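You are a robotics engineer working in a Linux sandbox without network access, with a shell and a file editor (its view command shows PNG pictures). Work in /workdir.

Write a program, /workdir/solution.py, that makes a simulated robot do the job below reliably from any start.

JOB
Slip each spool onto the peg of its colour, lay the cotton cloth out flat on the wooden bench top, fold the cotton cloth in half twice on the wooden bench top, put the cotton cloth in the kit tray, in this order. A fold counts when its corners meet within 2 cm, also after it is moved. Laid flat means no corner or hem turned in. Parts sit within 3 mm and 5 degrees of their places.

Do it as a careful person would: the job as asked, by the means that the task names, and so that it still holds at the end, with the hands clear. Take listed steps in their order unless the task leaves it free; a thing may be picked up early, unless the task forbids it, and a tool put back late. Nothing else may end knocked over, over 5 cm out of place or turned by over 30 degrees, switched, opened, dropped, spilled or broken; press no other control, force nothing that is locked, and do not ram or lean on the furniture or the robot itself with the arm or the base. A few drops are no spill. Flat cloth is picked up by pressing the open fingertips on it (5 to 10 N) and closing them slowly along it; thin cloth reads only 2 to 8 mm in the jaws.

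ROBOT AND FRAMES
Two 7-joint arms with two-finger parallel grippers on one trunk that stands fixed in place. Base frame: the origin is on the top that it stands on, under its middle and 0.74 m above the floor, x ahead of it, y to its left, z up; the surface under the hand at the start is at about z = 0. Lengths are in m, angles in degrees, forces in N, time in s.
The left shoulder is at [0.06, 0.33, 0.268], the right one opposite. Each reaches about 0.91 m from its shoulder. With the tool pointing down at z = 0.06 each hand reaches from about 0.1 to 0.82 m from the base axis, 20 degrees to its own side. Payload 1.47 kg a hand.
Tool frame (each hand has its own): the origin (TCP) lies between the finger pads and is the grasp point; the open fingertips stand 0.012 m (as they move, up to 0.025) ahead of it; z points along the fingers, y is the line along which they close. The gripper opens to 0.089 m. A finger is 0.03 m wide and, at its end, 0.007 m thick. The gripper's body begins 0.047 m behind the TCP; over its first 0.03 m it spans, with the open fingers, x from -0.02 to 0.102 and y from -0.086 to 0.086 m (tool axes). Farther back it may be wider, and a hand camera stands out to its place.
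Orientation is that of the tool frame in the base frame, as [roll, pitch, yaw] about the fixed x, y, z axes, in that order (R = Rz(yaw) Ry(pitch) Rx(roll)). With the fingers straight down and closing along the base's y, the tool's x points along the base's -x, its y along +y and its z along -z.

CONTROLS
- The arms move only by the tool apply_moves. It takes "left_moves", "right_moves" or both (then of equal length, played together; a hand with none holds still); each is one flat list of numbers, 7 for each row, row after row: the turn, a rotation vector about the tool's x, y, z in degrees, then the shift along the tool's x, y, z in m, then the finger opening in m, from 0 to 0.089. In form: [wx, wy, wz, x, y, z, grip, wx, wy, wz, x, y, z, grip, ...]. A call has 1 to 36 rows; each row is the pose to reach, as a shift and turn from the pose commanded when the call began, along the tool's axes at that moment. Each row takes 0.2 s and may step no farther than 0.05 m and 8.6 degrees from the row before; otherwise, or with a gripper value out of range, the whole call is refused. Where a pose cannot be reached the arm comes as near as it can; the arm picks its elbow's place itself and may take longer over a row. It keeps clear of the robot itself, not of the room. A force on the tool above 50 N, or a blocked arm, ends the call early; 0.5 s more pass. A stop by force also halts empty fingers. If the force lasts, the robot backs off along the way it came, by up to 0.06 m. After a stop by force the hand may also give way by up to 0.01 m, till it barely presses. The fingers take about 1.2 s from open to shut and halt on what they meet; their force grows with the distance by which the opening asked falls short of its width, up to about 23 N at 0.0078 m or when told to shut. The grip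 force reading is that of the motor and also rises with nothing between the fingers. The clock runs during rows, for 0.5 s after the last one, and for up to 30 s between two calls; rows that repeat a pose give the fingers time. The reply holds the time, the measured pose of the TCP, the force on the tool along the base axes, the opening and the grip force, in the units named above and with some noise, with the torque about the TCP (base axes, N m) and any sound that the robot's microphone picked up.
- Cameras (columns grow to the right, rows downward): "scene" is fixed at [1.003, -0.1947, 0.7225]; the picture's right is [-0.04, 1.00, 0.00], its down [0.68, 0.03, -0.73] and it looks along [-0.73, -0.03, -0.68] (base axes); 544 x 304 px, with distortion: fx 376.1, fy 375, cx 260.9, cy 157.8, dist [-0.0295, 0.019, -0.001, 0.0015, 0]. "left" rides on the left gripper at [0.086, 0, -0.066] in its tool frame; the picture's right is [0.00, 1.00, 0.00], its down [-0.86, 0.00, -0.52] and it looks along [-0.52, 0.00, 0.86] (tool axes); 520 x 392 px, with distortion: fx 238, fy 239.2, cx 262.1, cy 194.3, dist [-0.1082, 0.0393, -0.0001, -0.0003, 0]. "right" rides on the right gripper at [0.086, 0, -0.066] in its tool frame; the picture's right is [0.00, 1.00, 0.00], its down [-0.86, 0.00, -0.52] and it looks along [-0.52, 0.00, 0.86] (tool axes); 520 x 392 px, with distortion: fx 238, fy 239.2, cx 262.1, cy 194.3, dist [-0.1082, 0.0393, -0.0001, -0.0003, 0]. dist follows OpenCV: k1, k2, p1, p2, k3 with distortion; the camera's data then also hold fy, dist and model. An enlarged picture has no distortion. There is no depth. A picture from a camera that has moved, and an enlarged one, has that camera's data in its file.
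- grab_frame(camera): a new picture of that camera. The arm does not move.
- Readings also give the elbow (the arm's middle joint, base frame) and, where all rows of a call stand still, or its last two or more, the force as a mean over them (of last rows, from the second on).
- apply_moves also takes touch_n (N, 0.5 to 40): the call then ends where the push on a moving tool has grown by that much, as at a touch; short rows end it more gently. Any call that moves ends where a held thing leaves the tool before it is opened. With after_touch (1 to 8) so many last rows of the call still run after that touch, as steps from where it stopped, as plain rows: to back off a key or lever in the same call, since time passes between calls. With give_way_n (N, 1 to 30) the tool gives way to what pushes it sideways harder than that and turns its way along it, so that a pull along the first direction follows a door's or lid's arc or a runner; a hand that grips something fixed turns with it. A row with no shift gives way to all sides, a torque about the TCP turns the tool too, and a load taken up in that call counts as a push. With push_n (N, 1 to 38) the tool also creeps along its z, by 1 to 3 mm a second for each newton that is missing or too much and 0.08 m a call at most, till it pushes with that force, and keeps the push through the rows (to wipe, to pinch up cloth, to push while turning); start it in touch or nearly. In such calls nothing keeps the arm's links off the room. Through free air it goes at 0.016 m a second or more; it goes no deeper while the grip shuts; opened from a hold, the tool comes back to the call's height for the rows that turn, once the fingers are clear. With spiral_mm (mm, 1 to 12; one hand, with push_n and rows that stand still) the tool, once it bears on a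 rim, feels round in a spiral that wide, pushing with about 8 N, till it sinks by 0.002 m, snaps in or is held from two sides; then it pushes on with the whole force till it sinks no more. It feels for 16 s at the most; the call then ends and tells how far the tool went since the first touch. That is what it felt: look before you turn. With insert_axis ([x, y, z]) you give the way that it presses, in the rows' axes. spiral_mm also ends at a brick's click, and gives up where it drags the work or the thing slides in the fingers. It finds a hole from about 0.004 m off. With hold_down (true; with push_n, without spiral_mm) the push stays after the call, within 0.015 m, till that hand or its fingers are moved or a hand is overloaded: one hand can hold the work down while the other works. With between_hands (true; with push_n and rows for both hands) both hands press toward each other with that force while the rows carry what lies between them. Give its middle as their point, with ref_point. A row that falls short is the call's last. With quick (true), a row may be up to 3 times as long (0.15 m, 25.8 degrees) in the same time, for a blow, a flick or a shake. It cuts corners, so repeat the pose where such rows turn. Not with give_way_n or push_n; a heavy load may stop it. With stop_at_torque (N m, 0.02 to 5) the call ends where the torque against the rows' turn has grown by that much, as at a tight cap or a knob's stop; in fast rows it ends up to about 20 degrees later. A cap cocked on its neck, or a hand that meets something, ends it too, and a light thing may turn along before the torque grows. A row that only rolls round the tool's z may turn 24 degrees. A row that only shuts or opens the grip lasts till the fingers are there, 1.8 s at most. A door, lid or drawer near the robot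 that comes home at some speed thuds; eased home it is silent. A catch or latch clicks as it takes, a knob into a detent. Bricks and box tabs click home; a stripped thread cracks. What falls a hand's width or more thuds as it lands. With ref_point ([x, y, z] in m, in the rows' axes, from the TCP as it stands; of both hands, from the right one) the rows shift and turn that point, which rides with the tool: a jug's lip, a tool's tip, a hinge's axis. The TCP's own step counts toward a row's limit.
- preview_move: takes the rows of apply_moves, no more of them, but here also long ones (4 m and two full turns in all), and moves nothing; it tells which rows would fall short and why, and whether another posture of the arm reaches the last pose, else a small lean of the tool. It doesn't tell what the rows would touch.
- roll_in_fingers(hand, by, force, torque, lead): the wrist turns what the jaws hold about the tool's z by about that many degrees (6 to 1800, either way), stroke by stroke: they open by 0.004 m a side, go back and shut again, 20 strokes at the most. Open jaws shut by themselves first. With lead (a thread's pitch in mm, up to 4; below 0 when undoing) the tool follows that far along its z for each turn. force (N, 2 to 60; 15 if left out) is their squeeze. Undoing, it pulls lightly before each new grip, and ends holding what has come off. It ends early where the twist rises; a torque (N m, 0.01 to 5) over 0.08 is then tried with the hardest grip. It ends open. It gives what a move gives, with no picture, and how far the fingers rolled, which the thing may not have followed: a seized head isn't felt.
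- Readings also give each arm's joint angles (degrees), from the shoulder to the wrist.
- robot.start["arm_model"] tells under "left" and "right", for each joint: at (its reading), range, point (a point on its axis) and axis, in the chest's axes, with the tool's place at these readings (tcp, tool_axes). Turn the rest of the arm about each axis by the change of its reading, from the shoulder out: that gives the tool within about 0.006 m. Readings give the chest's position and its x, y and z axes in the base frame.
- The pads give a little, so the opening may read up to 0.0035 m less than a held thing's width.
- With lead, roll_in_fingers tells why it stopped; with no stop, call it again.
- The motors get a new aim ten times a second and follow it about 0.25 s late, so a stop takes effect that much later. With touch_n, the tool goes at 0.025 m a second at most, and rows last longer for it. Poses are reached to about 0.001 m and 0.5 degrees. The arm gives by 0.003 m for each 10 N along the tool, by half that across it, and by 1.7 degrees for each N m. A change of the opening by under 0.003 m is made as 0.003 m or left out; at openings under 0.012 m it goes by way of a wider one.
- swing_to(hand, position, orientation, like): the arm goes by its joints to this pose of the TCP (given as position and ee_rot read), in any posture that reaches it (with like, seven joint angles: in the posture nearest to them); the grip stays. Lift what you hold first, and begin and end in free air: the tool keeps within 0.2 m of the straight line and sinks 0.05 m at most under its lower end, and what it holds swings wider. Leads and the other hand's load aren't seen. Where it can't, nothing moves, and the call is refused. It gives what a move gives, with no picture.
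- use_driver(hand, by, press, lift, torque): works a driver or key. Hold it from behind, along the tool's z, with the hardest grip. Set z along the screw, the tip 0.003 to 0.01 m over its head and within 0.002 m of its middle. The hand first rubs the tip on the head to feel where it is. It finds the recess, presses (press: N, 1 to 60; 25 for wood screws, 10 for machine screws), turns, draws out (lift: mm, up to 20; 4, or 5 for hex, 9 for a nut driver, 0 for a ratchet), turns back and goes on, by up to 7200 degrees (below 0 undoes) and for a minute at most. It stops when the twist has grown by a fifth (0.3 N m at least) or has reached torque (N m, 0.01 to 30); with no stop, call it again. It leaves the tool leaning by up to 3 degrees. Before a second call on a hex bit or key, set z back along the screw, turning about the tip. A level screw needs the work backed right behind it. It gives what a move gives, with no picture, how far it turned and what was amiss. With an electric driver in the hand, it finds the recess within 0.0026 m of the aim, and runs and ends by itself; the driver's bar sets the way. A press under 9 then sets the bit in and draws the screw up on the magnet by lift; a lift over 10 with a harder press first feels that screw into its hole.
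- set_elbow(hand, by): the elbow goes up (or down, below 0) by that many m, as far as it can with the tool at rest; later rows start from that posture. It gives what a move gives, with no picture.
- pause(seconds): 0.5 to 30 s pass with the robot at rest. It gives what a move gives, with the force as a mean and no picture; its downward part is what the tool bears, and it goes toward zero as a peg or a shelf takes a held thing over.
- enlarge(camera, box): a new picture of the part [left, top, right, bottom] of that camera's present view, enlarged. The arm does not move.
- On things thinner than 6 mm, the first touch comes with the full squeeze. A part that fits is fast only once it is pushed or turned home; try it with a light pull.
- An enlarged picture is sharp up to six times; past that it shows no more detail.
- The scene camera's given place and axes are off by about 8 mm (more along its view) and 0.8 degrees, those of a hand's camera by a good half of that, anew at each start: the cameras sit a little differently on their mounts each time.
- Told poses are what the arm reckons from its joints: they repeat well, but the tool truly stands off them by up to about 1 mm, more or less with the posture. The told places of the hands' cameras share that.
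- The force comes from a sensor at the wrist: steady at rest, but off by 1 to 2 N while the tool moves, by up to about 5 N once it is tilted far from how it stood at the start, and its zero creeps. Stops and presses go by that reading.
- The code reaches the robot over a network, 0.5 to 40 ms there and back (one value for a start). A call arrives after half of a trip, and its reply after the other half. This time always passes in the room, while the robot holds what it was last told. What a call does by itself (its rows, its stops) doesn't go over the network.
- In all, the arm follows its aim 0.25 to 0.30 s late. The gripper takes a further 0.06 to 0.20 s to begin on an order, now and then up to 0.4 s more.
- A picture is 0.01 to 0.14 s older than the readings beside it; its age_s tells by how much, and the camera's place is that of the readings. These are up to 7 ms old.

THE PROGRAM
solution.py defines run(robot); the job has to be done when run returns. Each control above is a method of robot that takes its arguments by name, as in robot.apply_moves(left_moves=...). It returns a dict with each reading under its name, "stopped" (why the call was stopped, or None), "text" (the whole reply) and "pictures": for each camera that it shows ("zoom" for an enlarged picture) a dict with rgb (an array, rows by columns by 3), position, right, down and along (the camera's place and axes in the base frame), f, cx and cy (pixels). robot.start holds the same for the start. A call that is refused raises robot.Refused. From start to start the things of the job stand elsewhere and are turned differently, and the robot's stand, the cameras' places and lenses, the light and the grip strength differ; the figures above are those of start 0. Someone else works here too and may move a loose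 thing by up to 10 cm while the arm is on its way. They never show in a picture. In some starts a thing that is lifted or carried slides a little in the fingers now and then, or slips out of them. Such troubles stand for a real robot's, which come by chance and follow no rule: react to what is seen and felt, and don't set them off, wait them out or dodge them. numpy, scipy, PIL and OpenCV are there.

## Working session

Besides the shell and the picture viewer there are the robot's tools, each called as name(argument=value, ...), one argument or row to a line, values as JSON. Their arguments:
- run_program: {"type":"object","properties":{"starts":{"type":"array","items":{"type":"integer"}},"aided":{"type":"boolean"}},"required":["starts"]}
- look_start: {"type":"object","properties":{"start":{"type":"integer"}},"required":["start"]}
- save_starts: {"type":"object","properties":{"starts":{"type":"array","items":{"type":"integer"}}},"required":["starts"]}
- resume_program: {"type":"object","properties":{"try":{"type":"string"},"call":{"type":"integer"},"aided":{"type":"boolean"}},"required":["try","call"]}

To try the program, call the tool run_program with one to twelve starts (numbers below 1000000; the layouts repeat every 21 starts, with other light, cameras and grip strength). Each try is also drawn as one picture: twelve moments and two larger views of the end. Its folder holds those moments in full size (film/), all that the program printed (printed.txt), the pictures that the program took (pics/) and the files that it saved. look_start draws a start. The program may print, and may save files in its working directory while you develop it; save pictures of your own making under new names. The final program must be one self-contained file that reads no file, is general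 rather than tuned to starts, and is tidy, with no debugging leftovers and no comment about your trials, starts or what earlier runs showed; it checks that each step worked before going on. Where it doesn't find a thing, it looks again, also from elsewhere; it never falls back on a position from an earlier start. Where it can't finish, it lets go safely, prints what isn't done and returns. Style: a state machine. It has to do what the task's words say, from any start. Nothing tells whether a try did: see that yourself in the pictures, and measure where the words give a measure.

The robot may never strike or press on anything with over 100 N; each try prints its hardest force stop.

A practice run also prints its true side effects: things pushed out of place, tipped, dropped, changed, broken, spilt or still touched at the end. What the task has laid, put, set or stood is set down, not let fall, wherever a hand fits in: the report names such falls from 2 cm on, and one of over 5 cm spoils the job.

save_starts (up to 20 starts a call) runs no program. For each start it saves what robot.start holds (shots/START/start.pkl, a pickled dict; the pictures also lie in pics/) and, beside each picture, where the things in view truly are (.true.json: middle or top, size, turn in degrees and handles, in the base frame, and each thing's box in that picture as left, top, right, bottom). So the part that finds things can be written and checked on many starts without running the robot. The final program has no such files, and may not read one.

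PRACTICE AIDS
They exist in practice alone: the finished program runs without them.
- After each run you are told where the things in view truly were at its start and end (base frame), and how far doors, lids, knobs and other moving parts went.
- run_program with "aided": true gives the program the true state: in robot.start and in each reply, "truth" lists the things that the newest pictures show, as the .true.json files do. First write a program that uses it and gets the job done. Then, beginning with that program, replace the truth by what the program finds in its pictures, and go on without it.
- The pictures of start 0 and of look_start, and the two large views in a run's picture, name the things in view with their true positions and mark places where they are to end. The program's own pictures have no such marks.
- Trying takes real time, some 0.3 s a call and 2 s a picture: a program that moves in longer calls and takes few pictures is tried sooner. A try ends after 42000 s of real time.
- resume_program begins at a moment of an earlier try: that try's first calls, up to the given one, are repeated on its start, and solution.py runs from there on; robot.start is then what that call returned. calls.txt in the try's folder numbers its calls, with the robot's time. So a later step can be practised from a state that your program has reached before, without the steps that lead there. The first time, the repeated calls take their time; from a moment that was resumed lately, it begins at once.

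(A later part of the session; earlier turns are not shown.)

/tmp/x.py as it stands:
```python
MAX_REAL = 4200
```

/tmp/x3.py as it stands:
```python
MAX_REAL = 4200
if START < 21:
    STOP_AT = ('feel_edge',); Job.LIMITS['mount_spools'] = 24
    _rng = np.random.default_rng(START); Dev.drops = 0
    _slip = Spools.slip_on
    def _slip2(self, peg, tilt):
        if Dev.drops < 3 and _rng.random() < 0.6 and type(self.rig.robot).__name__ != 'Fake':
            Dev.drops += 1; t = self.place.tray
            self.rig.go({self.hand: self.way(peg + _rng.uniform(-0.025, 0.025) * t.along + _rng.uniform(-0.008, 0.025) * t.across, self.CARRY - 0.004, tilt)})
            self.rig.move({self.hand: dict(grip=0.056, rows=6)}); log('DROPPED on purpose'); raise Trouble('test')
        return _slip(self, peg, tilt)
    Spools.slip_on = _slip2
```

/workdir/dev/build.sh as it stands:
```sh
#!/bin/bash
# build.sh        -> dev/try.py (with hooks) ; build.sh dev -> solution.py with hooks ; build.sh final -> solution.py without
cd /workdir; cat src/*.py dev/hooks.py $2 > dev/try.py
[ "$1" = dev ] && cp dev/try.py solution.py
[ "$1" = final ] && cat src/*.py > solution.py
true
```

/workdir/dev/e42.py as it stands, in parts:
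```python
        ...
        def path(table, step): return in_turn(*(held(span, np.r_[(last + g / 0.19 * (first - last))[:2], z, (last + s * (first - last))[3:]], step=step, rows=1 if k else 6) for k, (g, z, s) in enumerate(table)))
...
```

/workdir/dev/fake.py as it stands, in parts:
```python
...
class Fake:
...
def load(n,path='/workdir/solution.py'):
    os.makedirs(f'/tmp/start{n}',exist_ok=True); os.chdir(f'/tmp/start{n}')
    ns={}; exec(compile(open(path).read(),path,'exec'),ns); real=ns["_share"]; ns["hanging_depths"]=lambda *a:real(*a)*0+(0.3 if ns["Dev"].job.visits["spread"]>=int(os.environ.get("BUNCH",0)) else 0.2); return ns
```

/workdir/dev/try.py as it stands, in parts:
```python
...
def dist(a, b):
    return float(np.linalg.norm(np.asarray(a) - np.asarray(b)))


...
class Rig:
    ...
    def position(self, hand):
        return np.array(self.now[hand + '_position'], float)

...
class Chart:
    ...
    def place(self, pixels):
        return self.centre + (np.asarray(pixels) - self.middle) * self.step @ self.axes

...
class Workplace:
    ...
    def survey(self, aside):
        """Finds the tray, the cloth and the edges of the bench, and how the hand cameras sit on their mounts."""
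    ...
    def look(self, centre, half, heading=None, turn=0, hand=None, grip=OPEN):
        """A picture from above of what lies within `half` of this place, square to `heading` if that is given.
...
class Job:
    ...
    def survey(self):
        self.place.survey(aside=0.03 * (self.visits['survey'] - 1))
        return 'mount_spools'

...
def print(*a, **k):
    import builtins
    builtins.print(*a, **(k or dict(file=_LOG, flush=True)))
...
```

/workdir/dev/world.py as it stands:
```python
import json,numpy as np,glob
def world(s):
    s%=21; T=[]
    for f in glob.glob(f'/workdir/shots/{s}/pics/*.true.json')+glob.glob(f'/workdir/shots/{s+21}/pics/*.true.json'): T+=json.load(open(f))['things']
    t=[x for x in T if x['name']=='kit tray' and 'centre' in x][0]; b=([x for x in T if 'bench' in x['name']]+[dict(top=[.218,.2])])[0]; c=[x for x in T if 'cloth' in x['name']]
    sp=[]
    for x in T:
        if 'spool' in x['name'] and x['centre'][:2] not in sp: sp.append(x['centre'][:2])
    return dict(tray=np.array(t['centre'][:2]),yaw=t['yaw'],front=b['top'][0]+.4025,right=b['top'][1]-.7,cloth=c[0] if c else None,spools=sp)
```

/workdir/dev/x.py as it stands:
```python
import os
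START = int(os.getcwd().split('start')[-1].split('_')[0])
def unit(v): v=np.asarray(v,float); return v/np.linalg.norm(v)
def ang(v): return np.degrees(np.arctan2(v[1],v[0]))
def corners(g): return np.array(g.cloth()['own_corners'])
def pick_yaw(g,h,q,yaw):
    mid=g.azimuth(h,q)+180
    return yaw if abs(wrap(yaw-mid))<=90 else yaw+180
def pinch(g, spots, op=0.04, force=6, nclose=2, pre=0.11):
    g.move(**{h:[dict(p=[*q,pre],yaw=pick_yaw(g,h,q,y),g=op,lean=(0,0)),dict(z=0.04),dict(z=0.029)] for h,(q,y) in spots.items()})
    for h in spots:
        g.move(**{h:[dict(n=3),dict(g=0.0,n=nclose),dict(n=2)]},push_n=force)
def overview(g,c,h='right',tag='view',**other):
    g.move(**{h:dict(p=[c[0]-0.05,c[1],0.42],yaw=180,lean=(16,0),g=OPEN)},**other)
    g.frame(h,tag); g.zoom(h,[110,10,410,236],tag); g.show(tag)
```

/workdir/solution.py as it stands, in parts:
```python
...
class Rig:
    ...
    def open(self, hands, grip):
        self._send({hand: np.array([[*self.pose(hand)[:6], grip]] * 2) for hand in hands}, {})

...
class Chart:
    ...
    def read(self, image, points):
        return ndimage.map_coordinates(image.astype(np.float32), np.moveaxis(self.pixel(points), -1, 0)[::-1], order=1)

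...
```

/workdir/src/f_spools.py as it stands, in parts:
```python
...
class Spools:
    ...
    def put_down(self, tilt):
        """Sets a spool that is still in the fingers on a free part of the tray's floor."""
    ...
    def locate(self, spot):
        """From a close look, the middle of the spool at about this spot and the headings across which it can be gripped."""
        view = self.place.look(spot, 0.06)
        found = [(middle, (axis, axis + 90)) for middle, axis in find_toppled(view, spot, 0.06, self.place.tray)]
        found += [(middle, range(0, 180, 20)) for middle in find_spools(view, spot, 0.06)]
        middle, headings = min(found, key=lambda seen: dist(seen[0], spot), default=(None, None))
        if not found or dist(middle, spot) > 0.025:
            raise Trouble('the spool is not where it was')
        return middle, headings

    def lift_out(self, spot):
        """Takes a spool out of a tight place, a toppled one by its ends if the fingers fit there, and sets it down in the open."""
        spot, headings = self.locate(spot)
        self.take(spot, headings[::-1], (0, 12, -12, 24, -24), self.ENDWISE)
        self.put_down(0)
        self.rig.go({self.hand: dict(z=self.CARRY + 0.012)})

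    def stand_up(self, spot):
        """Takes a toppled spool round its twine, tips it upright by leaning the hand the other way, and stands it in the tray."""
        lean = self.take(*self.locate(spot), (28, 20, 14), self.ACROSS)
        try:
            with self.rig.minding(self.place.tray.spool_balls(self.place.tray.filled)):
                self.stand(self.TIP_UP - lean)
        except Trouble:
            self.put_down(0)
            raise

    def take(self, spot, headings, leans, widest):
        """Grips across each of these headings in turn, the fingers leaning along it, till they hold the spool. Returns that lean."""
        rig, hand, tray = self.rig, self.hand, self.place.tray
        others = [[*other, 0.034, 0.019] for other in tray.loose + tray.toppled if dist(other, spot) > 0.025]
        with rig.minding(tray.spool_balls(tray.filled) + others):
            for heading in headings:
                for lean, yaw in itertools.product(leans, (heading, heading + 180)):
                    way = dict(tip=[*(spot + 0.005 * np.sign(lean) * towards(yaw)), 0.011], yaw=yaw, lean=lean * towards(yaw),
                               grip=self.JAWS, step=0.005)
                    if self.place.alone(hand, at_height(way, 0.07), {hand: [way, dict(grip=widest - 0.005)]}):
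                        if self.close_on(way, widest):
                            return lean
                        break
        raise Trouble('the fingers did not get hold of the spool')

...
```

View /workdir/dev/v.png

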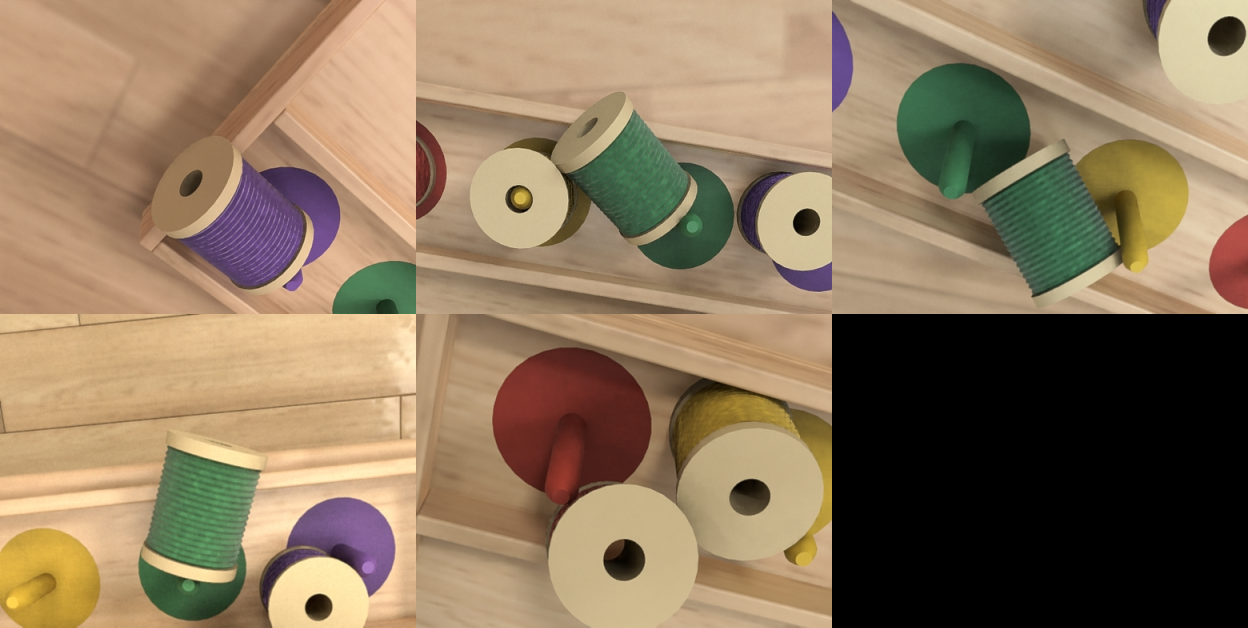

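```bash
cd /workdir; dev/build.sh x /tmp/x.py; cat > /tmp/lk.py <<'E'
import os,sys; sys.path.insert(0,'/workdir/dev')
from fake import *
ns=load(12,'/workdir/dev/try.py'); f=Fake(12,ns); job=ns['Job'](f); job.survey()
for spot in ([0.25,0.437],[0.21,0.27],[0.28,0.38],[0.26,0.16],[0.61,0.28],[0.39,0.5],[0.4,0.3]):
    spot=np.array(spot); out=[]
    for half,turn in ((0.06,0),(0.06,90),(0.06,-90),(0.16,0),(0.16,90),(0.16,-90),(0.2,90)):
        try: v=job.place.look(spot,half,turn=turn); out.append(round(float(np.linalg.norm(v.position[:2]-spot)/v.position[2]),2))
        except ns['Trouble']: out.append(None)
    print(spot,out)
E
python3 /tmp/lk.py
```

```text
[0.25  0.437] [0.48, 0.16, 0.0, 0.46, 0.12, 0.0, 0.09]
[0.21 0.27] [0.64, 0.0, 0.16, 0.57, 0.0, 0.23, 0.0]
[0.28 0.38] [0.48, 0.0, 0.0, 0.46, 0.12, 0.12, 0.09]
[0.26 0.16] [0.32, 0.0, 0.0, 0.23, 0.0, 0.0, 0.0]
[0.61 0.28] [0.0, 0.0, 0.0, 0.0, 0.0, 0.0, 0.0]
[0.39 0.5 ] [0.16, 0.0, 0.0, 0.11, 0.0, 0.0, 0.0]
[0.4 0.3] [0.16, 0.0, 0.0, 0.23, 0.0, 0.0, 0.0]
```

```bash
cd /workdir; python3 - <<'E'
p='/workdir/src/f_spools.py'; s=open(p).read()
s=s.replace('''        """From a close look, the middle of the spool at about this spot and the headings across which it can be gripped."""
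        view = self.place.look(spot, 0.06)''','''        """The middle of the spool at about this spot and the headings across which it can be gripped, from straight above."""
        view = self.place.look(spot, 0.06, turn=90)''')
open(p,'w').write(s)
E
dev/build.sh x /tmp/x.py; TOPPLE=30 dev/dryall.sh 0 3 5 12 2>&1 | cut -c1-400; dev/build.sh dev /tmp/x3.py; python3 -m py_compile solution.py
```

```text
0 VMMMME.Sd.S.h.m.1.b.2.r.b.T.F sim 404.9 cpu 22 The job is done.
3 VMM!MME.Sd.S.h.m.1.b.2.r.b.T.F sim 365.7 cpu 22 The job is done. TROUBLE no safe path ['mount_spools:2046', 'g:2240', 'stand_up:1308', 'g:2240', 'take:1326', 'close_on:1338', 'move:323'] lsway-46
5 VMMMME.Sd.S.h.m.1.b.2.r.b.T.F sim 391.2 cpu 26 The job is done.
12 VMMMME.S.h.m.1.b.2.r.b.T.F sim 362.4 cpu 24 The job is done.
```

```bash
cd /workdir; sed -n 1338p dev/try.py; grep -B6 "TROUBLE" /tmp/start3/log.txt | cut -c1-220; python3 - <<'E'
p='/workdir/src/f_spools.py'; s=open(p).read()
s=s.replace('''        self.take(spot, headings[::-1], (0, 12, -12, 24, -24), self.ENDWISE)
        self.put_down(0)
''','''        try:
            self.take(spot, headings[::-1], (0, 12, -12, 24, -24), self.ENDWISE)
        finally:
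            self.put_down(0)
''')
s=s.replace('''        lean = self.take(*self.locate(spot), (28, 20, 14), self.ACROSS)
        try:
''','''        try:
            lean = self.take(*self.locate(spot), (28, 20, 14), self.ACROSS)
''')
s=s.replace("{hand: [way, dict(grip=widest - 0.005)]}):","{hand: [way, dict(grip=widest - 0.005), dict(z=0.1)]}):")
open(p,'w').write(s)
E
dev/build.sh x /tmp/x.py; TOPPLE=30 dev/dryall.sh 3 4 2>&1 | cut -c1-400; TOPPLE=100 dev/dryall.sh 3 8 13 17 2>&1 | cut -c1-400
```

```text
        rig.move({hand: [dict(grip=0.0 if self.holds(widest) else self.JAWS), dict(z=0.1, step=0.02)]})
  [57] t=74.8 l swing p=[0.3805, 0.3511, 0.16] o=[30, 7, 17] F=[0, 0, 0] w=0.089 gf=0 j=[6, -28, 0, 157, -24, 48, -128]  
  [58] t=75.9 l p=[0.3805, 0.3511, 0.0948] o=[30, 24, 14] F=[0, 0, 0] w=0.056 gf=0 j=[-16, -25, 11, 174, -51, 9, -106]  
  [59] t=78.8 l p=[0.3805, 0.3511, 0.0358] o=[30, 24, 14] F=[0, 0, 0] w=0.056 gf=0 j=[-57, -6, 49, 161, -115, 7, -44] touch_n=4 
  [60] t=79.5 l p=[0.3805, 0.3511, 0.0358] o=[30, 24, 14] F=[0, 0, 0] w=0.033 gf=22 j=[-57, -6, 49, 161, -115, 7, -44]  
TAKE failed (None, [385, 354], (30, 120), lsway-46, [30.0, 24.0, 14.0], [])
STAND_UP failed ([385, 353], [])
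TROUBLE no safe path ['mount_spools:2046', 'g:2240', 'stand_up:1308', 'g:2240', 'take:1326', 'close_on:1338', 'move:323'] lsway-46
3 VMMMME.Sd.S.h.m.1.b.2.r.b.T.F sim 384.6 cpu 18 The job is done.
4 VMMMME.S.h.m.1.b.2.r.b.T.F sim 356.4 cpu 17 The job is done.
3 VMMMME.Sd.S.h.m.1.b.2.r.b.T.F sim 380.3 cpu 19 The job is done.
8 VMMMME.S.h.m.1.b.2.r.b.T.F sim 350.4 cpu 18 The job is done.
13 VMMMME.S.h.m.1.b.2.r.b.T.F sim 357.0 cpu 20 The job is done.
17 VMMMME.S.h.m.1.b.2.r.b.T.F sim 371.7 cpu 19 The job is done.
```

```bash
cd /workdir; dev/build.sh dev /tmp/x3.py; python3 -m py_compile solution.py
```

```text
(no output)
```

run_program(
  starts=[1,2,4,10,12,16,18,3,5,7,9,11],
  aided=true,
)

```text
start 1: the program ran to its end; ended at 263 s after 164 calls; force stops 0; side effects: none; picture: runs/055_start1/film.png
truly, at the start (base frame, m): twine spool middle [0.298, 0.312, 0.027], turned 86.0 degrees; twine spool middle [0.398, 0.315, 0.027], turned 86.0 degrees; twine spool middle [0.316, 0.441, 0.027], turned 86.0 degrees; twine spool middle [0.414, 0.41, 0.027], turned 86.0 degrees; cotton cloth middle [0.325, -0.259, 0.025], its own corners [[0.236, -0.337, 0.003], [0.325, -0.317, 0.025], [0.4, -0.356, 0.001], [0.31, -0.148, 0.001]], 26% lying open; wooden bench top top [0.218, 0.23, 0.0], turned 90.0 degrees; kit tray top [0.36, 0.368, 0.006], turned -94.0 degrees; kit tray middle [0.391, 0.366, 0.025], turned -94.0 degrees
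truly, at the end (base frame, m): twine spool middle [0.526, 0.448, 0.027], turned -63.0 degrees; twine spool middle [0.522, 0.389, 0.027], turned 172.0 degrees; twine spool middle [0.519, 0.328, 0.027], turned -172.0 degrees; twine spool middle [0.514, 0.268, 0.027], turned 67.0 degrees; cotton cloth middle [0.325, -0.259, 0.025], its own corners [[0.236, -0.337, 0.003], [0.325, -0.317, 0.025], [0.4, -0.356, 0.001], [0.31, -0.148, 0.001]], 26% lying open; wooden bench top top [0.218, 0.23, 0.0], turned 90.0 degrees; kit tray top [0.362, 0.368, 0.006], turned -93.0 degrees; kit tray middle [0.393, 0.366, 0.025], turned -93.0 degrees

start 2: the program ran to its end; ended at 365 s after 237 calls; force stops 0; side effects: none; picture: runs/055_start2/film.png
truly, at the start (base frame, m): twine spool middle [0.406, 0.414, 0.027], turned -5.0 degrees; twine spool middle [0.407, 0.313, 0.027], turned -5.0 degrees; twine spool middle [0.535, 0.392, 0.027], turned -5.0 degrees; twine spool middle [0.501, 0.295, 0.027], turned -5.0 degrees; cotton cloth middle [0.31, -0.317, 0.024], its own corners [[0.234, -0.409, 0.004], [0.303, -0.358, 0.022], [0.433, -0.393, 0.01], [0.286, -0.225, 0.001]], 25% lying open; wooden bench top top [0.218, 0.18, 0.0], turned 90.0 degrees; kit tray top [0.461, 0.35, 0.006], turned 175.0 degrees; kit tray middle [0.458, 0.319, 0.025], turned 175.0 degrees
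truly, at the end (base frame, m): twine spool middle [0.537, 0.183, 0.027], turned -34.0 degrees; twine spool middle [0.478, 0.189, 0.027], turned 104.0 degrees; twine spool middle [0.418, 0.193, 0.027], turned -35.0 degrees; twine spool middle [0.358, 0.199, 0.027], turned 22.0 degrees; cotton cloth middle [0.31, -0.317, 0.024], its own corners [[0.234, -0.409, 0.004], [0.303, -0.358, 0.022], [0.433, -0.393, 0.01], [0.286, -0.225, 0.001]], 25% lying open; wooden bench top top [0.218, 0.18, 0.0], turned 90.0 degrees; kit tray top [0.461, 0.349, 0.006], turned 175.0 degrees; kit tray middle [0.459, 0.317, 0.025], turned 175.0 degrees

start 4: the program ran to its end; ended at 365 s after 212 calls; force stops 0; side effects: none; picture: runs/055_start4/film.png
truly, at the start (base frame, m): twine spool middle [0.316, 0.304, 0.027], turned 78.0 degrees; twine spool middle [0.416, 0.292, 0.027], turned 78.0 degrees; twine spool middle [0.354, 0.428, 0.027], turned 78.0 degrees; twine spool middle [0.446, 0.383, 0.027], turned 78.0 degrees; cotton cloth middle [0.267, -0.302, 0.022], its own corners [[0.166, -0.359, 0.002], [0.271, -0.348, 0.001], [0.346, -0.41, 0.001], [0.275, -0.192, 0.001]], 29% lying open; kit tray top [0.386, 0.35, 0.006], turned -102.0 degrees; kit tray middle [0.417, 0.343, 0.025], turned -102.0 degrees
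truly, at the end (base frame, m): twine spool middle [0.574, 0.386, 0.027], turned 172.0 degrees; twine spool middle [0.56, 0.328, 0.027], turned 86.0 degrees; twine spool middle [0.547, 0.269, 0.027], turned 54.0 degrees; twine spool middle [0.533, 0.21, 0.027], turned 130.0 degrees; cotton cloth middle [0.267, -0.302, 0.022], its own corners [[0.166, -0.359, 0.002], [0.271, -0.348, 0.001], [0.346, -0.41, 0.001], [0.275, -0.192, 0.001]], 29% lying open; wooden bench top top [0.217, 0.18, 0.0], turned 90.0 degrees; kit tray top [0.399, 0.335, 0.006], turned -103.0 degrees; kit tray middle [0.43, 0.328, 0.025], turned -103.0 degrees

start 10: the program ran to its end; ended at 388 s after 222 calls; force stops 0; side effects: none; picture: runs/055_start10/film.png
truly, at the start (base frame, m): twine spool middle [0.357, 0.366, 0.027], turned -21.0 degrees; twine spool middle [0.331, 0.269, 0.027], turned -21.0 degrees; twine spool middle [0.475, 0.311, 0.027], turned -21.0 degrees; twine spool middle [0.416, 0.226, 0.027], turned -21.0 degrees; cotton cloth middle [0.227, -0.374, 0.025], its own corners [[0.157, -0.471, 0.001], [0.246, -0.443, 0.018], [0.344, -0.434, 0.002], [0.171, -0.297, 0.001]], 24% lying open; kit tray top [0.392, 0.29, 0.006], turned 159.0 degrees; kit tray middle [0.381, 0.261, 0.025], turned 159.0 degrees
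truly, at the end (base frame, m): twine spool middle [0.316, 0.21, 0.032], turned -128.0 degrees; twine spool middle [0.283, 0.235, 0.027], turned -91.0 degrees; twine spool middle [0.345, 0.312, 0.027], turned -49.0 degrees; twine spool middle [0.302, 0.392, 0.022], turned -165.0 degrees; cotton cloth middle [0.227, -0.374, 0.025], its own corners [[0.157, -0.471, 0.001], [0.246, -0.443, 0.018], [0.344, -0.434, 0.002], [0.171, -0.297, 0.001]], 24% lying open; wooden bench top top [0.218, 0.13, 0.0], turned 90.0 degrees; kit tray top [0.303, 0.395, 0.006], turned 162.0 degrees; kit tray middle [0.293, 0.365, 0.025], turned 162.0 degrees

start 12: the program ran to its end; ended at 438 s after 252 calls; force stops 0; side effects: none; picture: runs/055_start12/film.png
truly, at the start (base frame, m): twine spool middle [0.453, 0.334, 0.027], turned -102.0 degrees; twine spool middle [0.353, 0.344, 0.027], turned -102.0 degrees; twine spool middle [0.417, 0.208, 0.027], turned -102.0 degrees; twine spool middle [0.324, 0.253, 0.027], turned -102.0 degrees; cotton cloth middle [0.312, -0.343, 0.026], its own corners [[0.224, -0.427, 0.013], [0.313, -0.405, 0.001], [0.407, -0.431, 0.004], [0.303, -0.241, 0.001]], 24% lying open; kit tray top [0.384, 0.287, 0.006], turned 78.0 degrees; kit tray middle [0.353, 0.293, 0.025], turned 78.0 degrees
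truly, at the end (base frame, m): twine spool middle [0.212, 0.228, 0.027], turned -136.0 degrees; twine spool middle [0.351, 0.365, 0.027], turned -55.0 degrees; twine spool middle [0.223, 0.312, 0.023], turned -101.0 degrees; twine spool middle [0.399, 0.284, 0.023], turned -98.0 degrees; cotton cloth middle [0.312, -0.343, 0.026], its own corners [[0.224, -0.427, 0.013], [0.313, -0.405, 0.001], [0.407, -0.431, 0.004], [0.303, -0.241, 0.001]], 24% lying open; wooden bench top top [0.218, 0.18, 0.0], turned 90.0 degrees; kit tray top [0.385, 0.285, 0.006], turned 79.0 degrees; kit tray middle [0.354, 0.291, 0.025], turned 79.0 degrees

start 16: the program ran to its end; ended at 534 s after 297 calls; force stops 0; side effects: none; picture: runs/055_start16/film.png
truly, at the start (base frame, m): twine spool middle [0.522, 0.371, 0.027], turned -109.0 degrees; twine spool middle [0.424, 0.394, 0.027], turned -109.0 degrees; twine spool middle [0.469, 0.251, 0.027], turned -109.0 degrees; twine spool middle [0.383, 0.308, 0.027], turned -109.0 degrees; cotton cloth middle [0.28, -0.369, 0.024], its own corners [[0.223, -0.485, 0.004], [0.303, -0.405, 0.005], [0.37, -0.404, 0.027], [0.203, -0.293, 0.001]], 26% lying open; kit tray top [0.447, 0.334, 0.006], turned 71.0 degrees; kit tray middle [0.417, 0.344, 0.025], turned 71.0 degrees
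truly, at the end (base frame, m): twine spool middle [0.582, 0.267, 0.027], turned 38.0 degrees; twine spool middle [0.518, 0.342, 0.023], turned -178.0 degrees; twine spool middle [0.473, 0.217, 0.027], turned 15.0 degrees; twine spool middle [0.448, 0.19, 0.036], turned -83.0 degrees; cotton cloth middle [0.28, -0.369, 0.024], its own corners [[0.223, -0.485, 0.004], [0.303, -0.405, 0.005], [0.37, -0.404, 0.027], [0.203, -0.293, 0.001]], 26% lying open; wooden bench top top [0.217, 0.18, 0.0], turned 90.0 degrees; kit tray top [0.434, 0.373, 0.006], turned -155.0 degrees; kit tray middle [0.447, 0.345, 0.025], turned -155.0 degrees

start 18: the program ran to its end; ended at 525 s after 310 calls; force stops 0; side effects: none; picture: runs/055_start18/film.png
truly, at the start (base frame, m): twine spool middle [0.365, 0.255, 0.027], turned 91.0 degrees; twine spool middle [0.465, 0.266, 0.027], turned 91.0 degrees; twine spool middle [0.373, 0.385, 0.027], turned 91.0 degrees; twine spool middle [0.473, 0.361, 0.027], turned 91.0 degrees; cotton cloth middle [0.3, -0.35, 0.021], its own corners [[0.192, -0.432, 0.012], [0.308, -0.413, 0.025], [0.425, -0.452, 0.001], [0.263, -0.254, 0.001]], 30% lying open; wooden bench top top [0.218, 0.18, 0.0], turned 90.0 degrees; kit tray top [0.423, 0.315, 0.006], turned -89.0 degrees; kit tray middle [0.454, 0.316, 0.025], turned -89.0 degrees
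truly, at the end (base frame, m): twine spool middle [0.582, 0.401, 0.027], turned 101.0 degrees; twine spool middle [0.582, 0.341, 0.027], turned 102.0 degrees; twine spool middle [0.582, 0.281, 0.027], turned 74.0 degrees; twine spool middle [0.582, 0.221, 0.027], turned -56.0 degrees; cotton cloth middle [0.3, -0.35, 0.021], its own corners [[0.192, -0.432, 0.012], [0.308, -0.413, 0.025], [0.425, -0.452, 0.001], [0.263, -0.254, 0.001]], 30% lying open; wooden bench top top [0.218, 0.18, 0.0], turned 90.0 degrees; kit tray top [0.424, 0.312, 0.006], turned -90.0 degrees; kit tray middle [0.455, 0.312, 0.025], turned -90.0 degrees

start 3: the program ran to its end; ended at 588 s after 326 calls; force stops 0; side effects: none; picture: runs/055_start3/film.png
truly, at the start (base frame, m): twine spool middle [0.243, 0.301, 0.027], turned 67.0 degrees; twine spool middle [0.339, 0.271, 0.027], turned 67.0 degrees; twine spool middle [0.303, 0.417, 0.027], turned 67.0 degrees; twine spool middle [0.385, 0.354, 0.027], turned 67.0 degrees; cotton cloth middle [0.315, -0.363, 0.024], its own corners [[0.258, -0.474, 0.001], [0.327, -0.406, 0.024], [0.368, -0.386, 0.001], [0.221, -0.314, 0.001]], 21% lying open; wooden bench top top [0.218, 0.18, 0.0], turned 90.0 degrees; kit tray top [0.32, 0.333, 0.006], turned -113.0 degrees; kit tray middle [0.349, 0.321, 0.025], turned -113.0 degrees
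truly, at the end (base frame, m): twine spool middle [0.203, 0.322, 0.027], turned 67.0 degrees; twine spool middle [0.432, 0.288, 0.022], turned 67.0 degrees; twine spool middle [0.345, 0.375, 0.027], turned 66.0 degrees; cotton cloth middle [0.315, -0.363, 0.024], its own corners [[0.258, -0.474, 0.001], [0.327, -0.406, 0.024], [0.368, -0.386, 0.001], [0.221, -0.314, 0.001]], 21% lying open; wooden bench top top [0.218, 0.18, 0.0], turned 90.0 degrees; kit tray top [0.28, 0.354, 0.006], turned -113.0 degrees; kit tray middle [0.309, 0.342, 0.025], turned -113.0 degrees

start 5: the program ran to its end; ended at 329 s after 206 calls; force stops 0; side effects: none; picture: runs/055_start5/film.png
truly, at the start (base frame, m): twine spool middle [0.446, 0.281, 0.027], turned -173.0 degrees; twine spool middle [0.423, 0.378, 0.027], turned -173.0 degrees; twine spool middle [0.316, 0.273, 0.027], turned -173.0 degrees; twine spool middle [0.328, 0.376, 0.027], turned -173.0 degrees; cotton cloth middle [0.253, -0.3, 0.022], its own corners [[0.219, -0.426, 0.018], [0.294, -0.336, 0.008], [0.326, -0.326, 0.008], [0.195, -0.239, 0.001]], 23% lying open; wooden bench top top [0.218, 0.23, 0.0], turned 90.0 degrees; kit tray top [0.379, 0.331, 0.006], turned 7.0 degrees; kit tray middle [0.375, 0.362, 0.025], turned 7.0 degrees
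truly, at the end (base frame, m): twine spool middle [0.373, 0.334, 0.023], turned -179.0 degrees; twine spool middle [0.33, 0.486, 0.027], turned -151.0 degrees; twine spool middle [0.412, 0.512, 0.035], turned -108.0 degrees; twine spool middle [0.449, 0.501, 0.027], turned -159.0 degrees; cotton cloth middle [0.253, -0.3, 0.022], its own corners [[0.219, -0.426, 0.018], [0.294, -0.336, 0.008], [0.326, -0.326, 0.008], [0.195, -0.239, 0.001]], 23% lying open; wooden bench top top [0.218, 0.23, 0.0], turned 90.0 degrees; kit tray top [0.379, 0.332, 0.006], turned 7.0 degrees; kit tray middle [0.375, 0.364, 0.025], turned 7.0 degrees

start 7: the program ran to its end; ended at 366 s after 209 calls; force stops 0; side effects: none; picture: runs/055_start7/film.png
truly, at the start (base frame, m): twine spool middle [0.463, 0.205, 0.027], turned -132.0 degrees; twine spool middle [0.382, 0.264, 0.027], turned -132.0 degrees; twine spool middle [0.369, 0.114, 0.027], turned -132.0 degrees; twine spool middle [0.311, 0.2, 0.027], turned -132.0 degrees; cotton cloth middle [0.285, -0.361, 0.022], its own corners [[0.199, -0.453, 0.001], [0.303, -0.394, 0.001], [0.412, -0.392, 0.008], [0.206, -0.273, 0.001]], 29% lying open; wooden bench top top [0.218, 0.13, 0.0], turned 90.0 degrees; kit tray top [0.38, 0.199, 0.006], turned 48.0 degrees; kit tray middle [0.356, 0.22, 0.025], turned 48.0 degrees
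truly, at the end (base frame, m): twine spool middle [0.2, 0.236, 0.027], turned -148.0 degrees; twine spool middle [0.24, 0.281, 0.027], turned -135.0 degrees; twine spool middle [0.3, 0.323, 0.044], turned -113.0 degrees; twine spool middle [0.319, 0.371, 0.027], turned -96.0 degrees; cotton cloth middle [0.285, -0.361, 0.022], its own corners [[0.199, -0.453, 0.001], [0.303, -0.394, 0.001], [0.412, -0.392, 0.008], [0.206, -0.273, 0.001]], 29% lying open; wooden bench top top [0.218, 0.13, 0.0], turned 90.0 degrees; kit tray top [0.378, 0.199, 0.006], turned 48.0 degrees; kit tray middle [0.355, 0.22, 0.025], turned 48.0 degrees

start 9: the program ran to its end; ended at 136 s after 95 calls; force stops 0; side effects: none; picture: runs/055_start9/film.png
truly, at the start (base frame, m): twine spool middle [0.312, 0.392, 0.027], turned 31.0 degrees; twine spool middle [0.373, 0.311, 0.027], turned 31.0 degrees; twine spool middle [0.428, 0.451, 0.027], turned 31.0 degrees; twine spool middle [0.459, 0.352, 0.027], turned 31.0 degrees; cotton cloth middle [0.263, -0.359, 0.02], its own corners [[0.218, -0.48, 0.011], [0.309, -0.404, 0.001], [0.345, -0.399, 0.018], [0.201, -0.288, 0.001]], 28% lying open; wooden bench top top [0.218, 0.18, 0.0], turned 90.0 degrees; kit tray top [0.394, 0.373, 0.006], turned -149.0 degrees; kit tray middle [0.41, 0.346, 0.025], turned -149.0 degrees
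truly, at the end (base frame, m): twine spool middle [0.552, 0.278, 0.027], turned 10.0 degrees; twine spool middle [0.501, 0.247, 0.027], turned 25.0 degrees; twine spool middle [0.449, 0.216, 0.027], turned -3.0 degrees; twine spool middle [0.397, 0.186, 0.027], turned 90.0 degrees; cotton cloth middle [0.263, -0.359, 0.02], its own corners [[0.218, -0.48, 0.011], [0.309, -0.404, 0.001], [0.345, -0.399, 0.018], [0.201, -0.288, 0.001]], 28% lying open; wooden bench top top [0.218, 0.18, 0.0], turned 90.0 degrees; kit tray top [0.393, 0.368, 0.006], turned -149.0 degrees; kit tray middle [0.41, 0.341, 0.025], turned -149.0 degrees

start 11: the program ran to its end; ended at 639 s after 327 calls; force stops 0; side effects: none; picture: runs/055_start11/film.png
truly, at the start (base frame, m): twine spool middle [0.465, 0.252, 0.027], turned 161.0 degrees; twine spool middle [0.489, 0.35, 0.027], turned 161.0 degrees; twine spool middle [0.346, 0.304, 0.027], turned 161.0 degrees; twine spool middle [0.402, 0.391, 0.027], turned 161.0 degrees; cotton cloth middle [0.314, -0.249, 0.024], its own corners [[0.254, -0.363, 0.001], [0.33, -0.295, 0.026], [0.389, -0.289, 0.011], [0.25, -0.18, 0.001]], 22% lying open; wooden bench top top [0.218, 0.23, 0.0], turned 90.0 degrees; kit tray top [0.428, 0.327, 0.006], turned -19.0 degrees; kit tray middle [0.438, 0.357, 0.025], turned -19.0 degrees
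truly, at the end (base frame, m): twine spool middle [0.412, 0.22, 0.027], turned 151.0 degrees; twine spool middle [0.478, 0.44, 0.022], turned 150.0 degrees; twine spool middle [0.304, 0.293, 0.027], turned 150.0 degrees; twine spool middle [0.477, 0.325, 0.027], turned -111.0 degrees; cotton cloth middle [0.314, -0.249, 0.024], its own corners [[0.254, -0.363, 0.001], [0.33, -0.295, 0.026], [0.389, -0.289, 0.011], [0.25, -0.18, 0.001]], 22% lying open; wooden bench top top [0.218, 0.23, 0.0], turned 90.0 degrees; kit tray top [0.388, 0.301, 0.006], turned -30.0 degrees; kit tray middle [0.403, 0.328, 0.025], turned -30.0 degrees
```

```bash
cd /workdir; for n in 3 11 10 16 12 5 7; do echo "== $n"; grep -v "^  \[\|^TRUE\|^mount_spools\|^STATE\|TEXT\|^SURVEY\|^SPOOLS\|TROUBLE test\|^LIFT_OUT\|^STAND_UP" runs/055_start$n/log.txt | cut -c1-200 | awk '!s[substr($0,1,40)]++' | head -14; done
```

```text
== 3
DROPPED on purpose
TAKE failed (None, [476, 276], (246, 156), rack49, [-114.0, 0.0, 0.0], [([471, 273, 23], 90, 67.0)])
TROUBLE the fingers did not get hold of the spool ['mount_spools:2043', 'g:2242', 'lift_out:1303', 'g:2242', 'take:1331'] rack49
TAKE failed (None, [472, 274], (246, 156), rack49, [-114.0, 0.0, -0.0], [([470, 274, 23], 90, 67.0)])
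TAKE failed (None, [470, 275], (246, 156), rack49, [-114.0, 0.0, 0.0], [([469, 275, 23], 90, 67.0)])
TAKE failed (None, [470, 276], (246, 156), rack49, [-114.0, 0.0, 0.0], [([467, 276, 23], 90, 66.0)])
TAKE failed (None, [467, 277], (246, 156), rack49, [-114.0, 0.0, 0.0], [([465, 276, 22], 90, 66.0)])
TAKE failed (None, [465, 277], (246, 156), rack49, [-114.0, 0.0, -0.0], [([462, 276, 22], 90, 66.0)])
TAKE failed (None, [463, 277], (246, 156), rack49, [-114.0, 0.0, 0.0], [([461, 277, 22], 90, 66.0)])
TAKE failed (None, [461, 277], (246, 156), rack49, [-114.0, 0.0, 0.0], [([459, 277, 22], 90, 66.0)])
TAKE failed (None, [460, 278], (246, 156), rack49, [-114.0, 0.0, -0.0], [([457, 277, 22], 90, 66.0)])
TAKE failed (None, [458, 278], (246, 156), rack49, [-114.0, 0.0, 0.0], [([454, 278, 22], 90, 66.0)])
TAKE failed (None, [455, 279], (246, 156), rack49, [-114.0, 0.0, 0.0], [([452, 279, 22], 90, 66.0)])
TAKE failed (None, [453, 279], (246, 156), rack49, [-114.0, 0.0, 0.0], [([451, 280, 22], 90, 66.0)])
== 11
DROPPED on purpose
TAKE (0, [403, 389], range(160, -20, -20), rack2, [80.0, 0.0, 0.0], [([423, 420, 27], 180, 98.0)])
TAKE (0, [423, 421], range(160, -20, -20), lwall-33, [160.0, 0.0, -0.0], [([423, 421, 85], 180, 97.0)])
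TAKE failed (None, [489, 482], (156, 66), rack28, [156.0, 0.0, 0.0], [([489, 478, 23], 90, 160.0)])
TROUBLE the fingers did not get hold of the spool ['mount_spools:2043', 'g:2242', 'lift_out:1303', 'g:2242', 'take:1331'] rack28
TAKE failed (None, [488, 479], (156, 66), rack28, [156.0, 0.0, 0.0], [([487, 476, 22], 90, 158.0)])
TAKE failed (None, [486, 478], (156, 66), rack28, [156.0, -0.0, -0.0], [([487, 474, 22], 90, 158.0)])
TAKE failed (None, [486, 475], (156, 66), rack28, [156.0, -0.0, -0.0], [([487, 472, 22], 90, 157.0)])
TAKE failed (None, [485, 473], (156, 66), rack28, [156.0, 0.0, 0.0], [([486, 470, 22], 90, 157.0)])
TAKE failed (None, [485, 472], (156, 66), rack28, [156.0, 0.0, 0.0], [([486, 469, 22], 90, 157.0)])
TAKE failed (None, [484, 470], (156, 66), rack28, [156.0, -0.0, 0.0], [([486, 467, 22], 90, 157.0)])
TAKE failed (None, [485, 468], (150, 60), rack28, [150.0, 0.0, -0.0], [([486, 464, 22], 90, 154.0)])
TAKE failed (None, [485, 465], (150, 60), rack28, [150.0, -0.0, 0.0], [([485, 462, 22], 90, 154.0)])
TAKE failed (None, [486, 462], (156, 66), rack28, [156.0, 0.0, -0.0], [([484, 460, 22], 90, 155.0)])
== 10
SLIP_ON (True_, [363.1, 129.7], 0, (0.0407))
DROPPED on purpose
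TAKE (0, [273, 152], (228, 138), rack84, [138.0, -0.0, -0.0], [([276, 149, 80], 67, -46.0)])
TAKE (0, [406, 123], range(160, -20, -20), lbench90, [160.0, -0.0, -0.0], [([403, 121, 83], 10, -63.0), ([361, 122, 77], 10, -45.0), ([468, 303, 66], 10, -19.0), ([404, 362, 46], 82, 81.0)])
TAKE (0, [244, 525], (252, 162), lwall82, [-108.0, -0.0, 0.0], [([316, 210, 32], 46, -128.0), ([243, 526, 73], 90, -110.0)])
TAKE (0, [242, 490], range(160, -20, -20), lwall-1, [160.0, 0.0, 0.0], [([316, 210, 32], 46, -128.0), ([302, 392, 22], 90, -165.0)])
TAKE failed (None, [312, 194], range(160, -20, -20), rack84, [-115.0, 7.0, 15.0], [([316, 210, 32], 46, -128.0), ([302, 392, 22], 90, -165.0)])
TROUBLE the fingers did not get hold of the spool ['mount_spools:2043', 'g:2242', 'lift_out:1303', 'g:2242', 'take:1331'] rack84
TAKE failed (None, [313, 194], range(160, -20, -20), rack84, [-115.0, 7.0, 16.0], [([316, 210, 32], 46, -128.0), ([302, 392, 22], 90, -165.0)])
Not done: spools on their pegs, cloth laid quite flat, cloth folded twice, cloth in the tray
== 16
DROPPED on purpose
TAKE (0, [292, 389], (168, 78), lwall-1, [78.0, 0.0, -0.0], [([292, 389, 74], 90, -13.0)])
TAKE (0, [296, 389], (168, 78), lwall-0, [78.0, 0.0, -0.0], [([296, 388, 74], 90, -12.0)])
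TAKE failed (None, [316, 444], (126, 36), rack51, [36.0, 0.0, 0.0], [([407, 417, 23], 90, 104.0), ([315, 443, 22], 90, -58.0)])
TROUBLE the fingers did not get hold of the spool ['mount_spools:2043', 'g:2242', 'lift_out:1303', 'g:2242', 'take:1331'] rack51
TAKE failed (None, [315, 443], (126, 36), rack51, [36.0, 0.0, 0.0], [([408, 420, 23], 90, 108.0), ([314, 441, 22], 90, -55.0)])
TAKE (0, [315, 442], (126, 36), rack51, [36.0, -0.0, 0.0], [([525, 386, 50], 8, -105.0), ([447, 302, 44], 87, -70.0), ([481, 263, 41], 8, -105.0), ([314, 441, 71], 89, -59.0)])
TAKE (24, [597, 617], range(160, -20, -20), rack51, [160.0, -23.0, 8.0], [([434, 601, 57], 10, -12.0), ([478, 422, 55], 79, 66.0), ([596, 612, 88], 6, -38.0), ([391, 377, 36], 85, 29.0)])
TAKE (0, [490, 516], range(160, -20, -20), rack51, [160.0, 0.0, 0.0], [([462, 269, 22], 90, 115.0), ([447, 204, 22], 90, 75.0)])
TAKE failed (None, [448, 203], (258, 168), rack51, [-108.0, 5.0, 16.0], [([462, 269, 22], 90, 115.0), ([447, 204, 22], 90, 75.0)])
TAKE (0, [463, 268], (114, 24), lwall-8, [114.0, -0.0, 0.0], [([462, 269, 73], 90, 115.0), ([447, 204, 22], 90, 75.0)])
TAKE (0, [313, 383], range(160, -20, -20), lsway-1, [160.0, 0.0, -0.0], [([519, 343, 23], 90, -178.0), ([447, 204, 22], 90, 75.0)])
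TAKE (12, [448, 202], (258, 168), rack51, [168.0, -12.0, 2.0], [([518, 342, 23], 90, -178.0), ([448, 203, 71], 90, 73.0)])
SLIP_ON (True_, [470.9, 217.7], 0, (0.0398))
== 12
DROPPED on purpose
TAKE (24, [212, 253], range(160, -20, -20), rack52, [120.0, -12.0, 21.0], [])
TAKE (12, [267, 424], (126, 36), rack52, [-144.0, -10.0, -7.0], [([267, 424, 86], 76, -51.0)])
SLIP_ON (True_, [210.9, 228.6], 16, (0.0395))
TAKE failed (None, [223, 310], (258, 168), 'IKl[219,311,95][-1,-15,0,125,0,65,0]', [-95.0, 1.0, 17.0], [([223, 312, 23], 90, -101.0), ([399, 284, 23], 90, -98.0)])
TROUBLE the fingers did not get hold of the spool ['mount_spools:2043', 'g:2242', 'lift_out:1303', 'g:2242', 'take:1331'] lwall-0
TAKE failed (None, [224, 310], (258, 168), 'IKl[220,311,95][-2,-15,0,125,0,65,0]', [-95.0, 2.0, 17.0], [([223, 312, 23], 90, -101.0), ([399, 284, 23], 90, -98.0)])
TAKE failed (None, [224, 311], (258, 168), 'IKl[220,311,95][-2,-15,0,125,0,65,0]', [-95.0, 2.0, 17.0], [([223, 312, 23], 90, -101.0), ([399, 284, 23], 90, -98.0)])
TAKE failed (None, [223, 311], (258, 168), 'IKl[219,311,95][-2,-15,0,125,0,65,0]', [-95.0, 2.0, 17.0], [([223, 312, 23], 90, -101.0), ([399, 284, 23], 90, -98.0)])
Not done: spools on their pegs, cloth laid quite flat, cloth folded twice, cloth in the tray
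== 5
SLIP_ON (True_, [328.6, 486.1], 0, (0.0397))
SLIP_ON (True_, [448.5, 501.1], 0, (0.0411))
DROPPED on purpose
TAKE (0, [294, 484], (258, 168), rack0, [168.0, -0.0, 0.0], [([295, 484, 72], 90, 168.0)])
TAKE failed (None, [409, 509], (132, 42), rack28, [-62.0, -8.0, 15.0], [([373, 334, 23], 90, -179.0), ([412, 512, 35], 70, -108.0)])
TROUBLE the fingers did not get hold of the spool ['mount_spools:2043', 'g:2242', 'lift_out:1303', 'g:2242', 'take:1331'] rack28
TAKE failed (None, [409, 508], (132, 42), rack28, [-62.0, -8.0, 15.0], [([373, 334, 23], 90, -179.0), ([412, 512, 35], 70, -108.0)])
TAKE failed (None, [410, 508], (132, 42), rack28, [-62.0, -8.0, 15.0], [([373, 334, 23], 90, -179.0), ([412, 512, 35], 70, -108.0)])
TAKE failed (None, [410, 509], (132, 42), rack28, [-62.0, -8.0, 15.0], [([373, 334, 23], 90, -179.0), ([412, 512, 35], 70, -108.0)])
Not done: spools on their pegs, cloth laid quite flat, cloth folded twice, cloth in the tray
== 7
SLIP_ON (True_, [240.1, 281.6], 16, (0.0402))
SLIP_ON (True_, [319.8, 370.3], 0, (0.0401))
SLIP_ON (True_, [200.2, 236.6], 20, (0.0402))
DROPPED on purpose
TAKE failed (None, [296, 319], range(160, -20, -20), lbench69, [-91.0, 0.0, 17.0], [([301, 318, 44], 16, -116.0)])
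TROUBLE the fingers did not get hold of the spool ['mount_spools:2043', 'g:2242', 'lift_out:1303', 'g:2242', 'take:1331'] lbench69
TAKE failed (None, [296, 320], range(160, -20, -20), lbench69, [-91.0, 0.0, 17.0], [([301, 318, 44], 16, -116.0)])
TAKE (0, [296, 320], range(160, -20, -20), lwall-1, [20.0, 0.0, -0.0], [])
TROUBLE no safe path ['mount_spools:2043', 'g:2242', 'lift_out:1306', 'go:351', 'move:323'] lwall-12
TAKE failed (None, [297, 323], range(160, -20, -20), lbench69, [-90.0, 0.0, 17.0], [([300, 323, 44], 8, -113.0)])
Not done: spools on their pegs, cloth laid quite flat, cloth folded twice, cloth in the tray
```

```bash
cd /workdir/dev; python3 - <<'E'
import sys; sys.path.insert(0,'/workdir/dev')
from vis import *
for n in (3,11,10,16):
    d=f'/workdir/runs/055_start{n}'; last=None; out=[]
    for f in sorted(glob.glob(d+'/k*_mount_spools_left.pkl')):
        x=pickle.load(open(f,'rb')); c=[t for t in x['truth'] if t['name']=='kit tray' and 'centre' in t]
        if not c: continue
        c=c[0]['centre'][:2]+[c[0]['yaw']]
        if last is None or dist(c[:2],last[:2])>0.004 or abs(c[2]-last[2])>2: out.append((f[-26:-22],c)); last=c
    print(n,out[:14])
E
```

```text
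3 [('k018', [0.349, 0.321, -113.0]), ('k057', [0.346, 0.324, -113.0]), ('k085', [0.343, 0.327, -114.0]), ('k111', [0.339, 0.328, -114.0]), ('k137', [0.335, 0.329, -114.0]), ('k163', [0.331, 0.33, -114.0]), ('k189', [0.327, 0.332, -114.0]), ('k228', [0.321, 0.335, -114.0]), ('k254', [0.317, 0.337, -114.0]), ('k280', [0.312, 0.339, -114.0])]
11 [('k018', [0.438, 0.357, -19.0]), ('k097', [0.431, 0.355, -22.0]), ('k123', [0.428, 0.351, -22.0]), ('k162', [0.425, 0.347, -23.0]), ('k175', [0.42, 0.347, -25.0]), ('k201', [0.419, 0.343, -25.0]), ('k214', [0.415, 0.343, -27.0]), ('k240', [0.412, 0.34, -28.0]), ('k279', [0.408, 0.335, -29.0]), ('k305', [0.405, 0.332, -29.0])]
10 [('k017', [0.381, 0.261, 159.0]), ('k088', [0.293, 0.365, 162.0])]
16 [('k017', [0.417, 0.344, 71.0]), ('k106', [0.423, 0.349, 75.0]), ('k124', [0.482, 0.486, 177.0]), ('k137', [0.448, 0.346, -156.0])]
```

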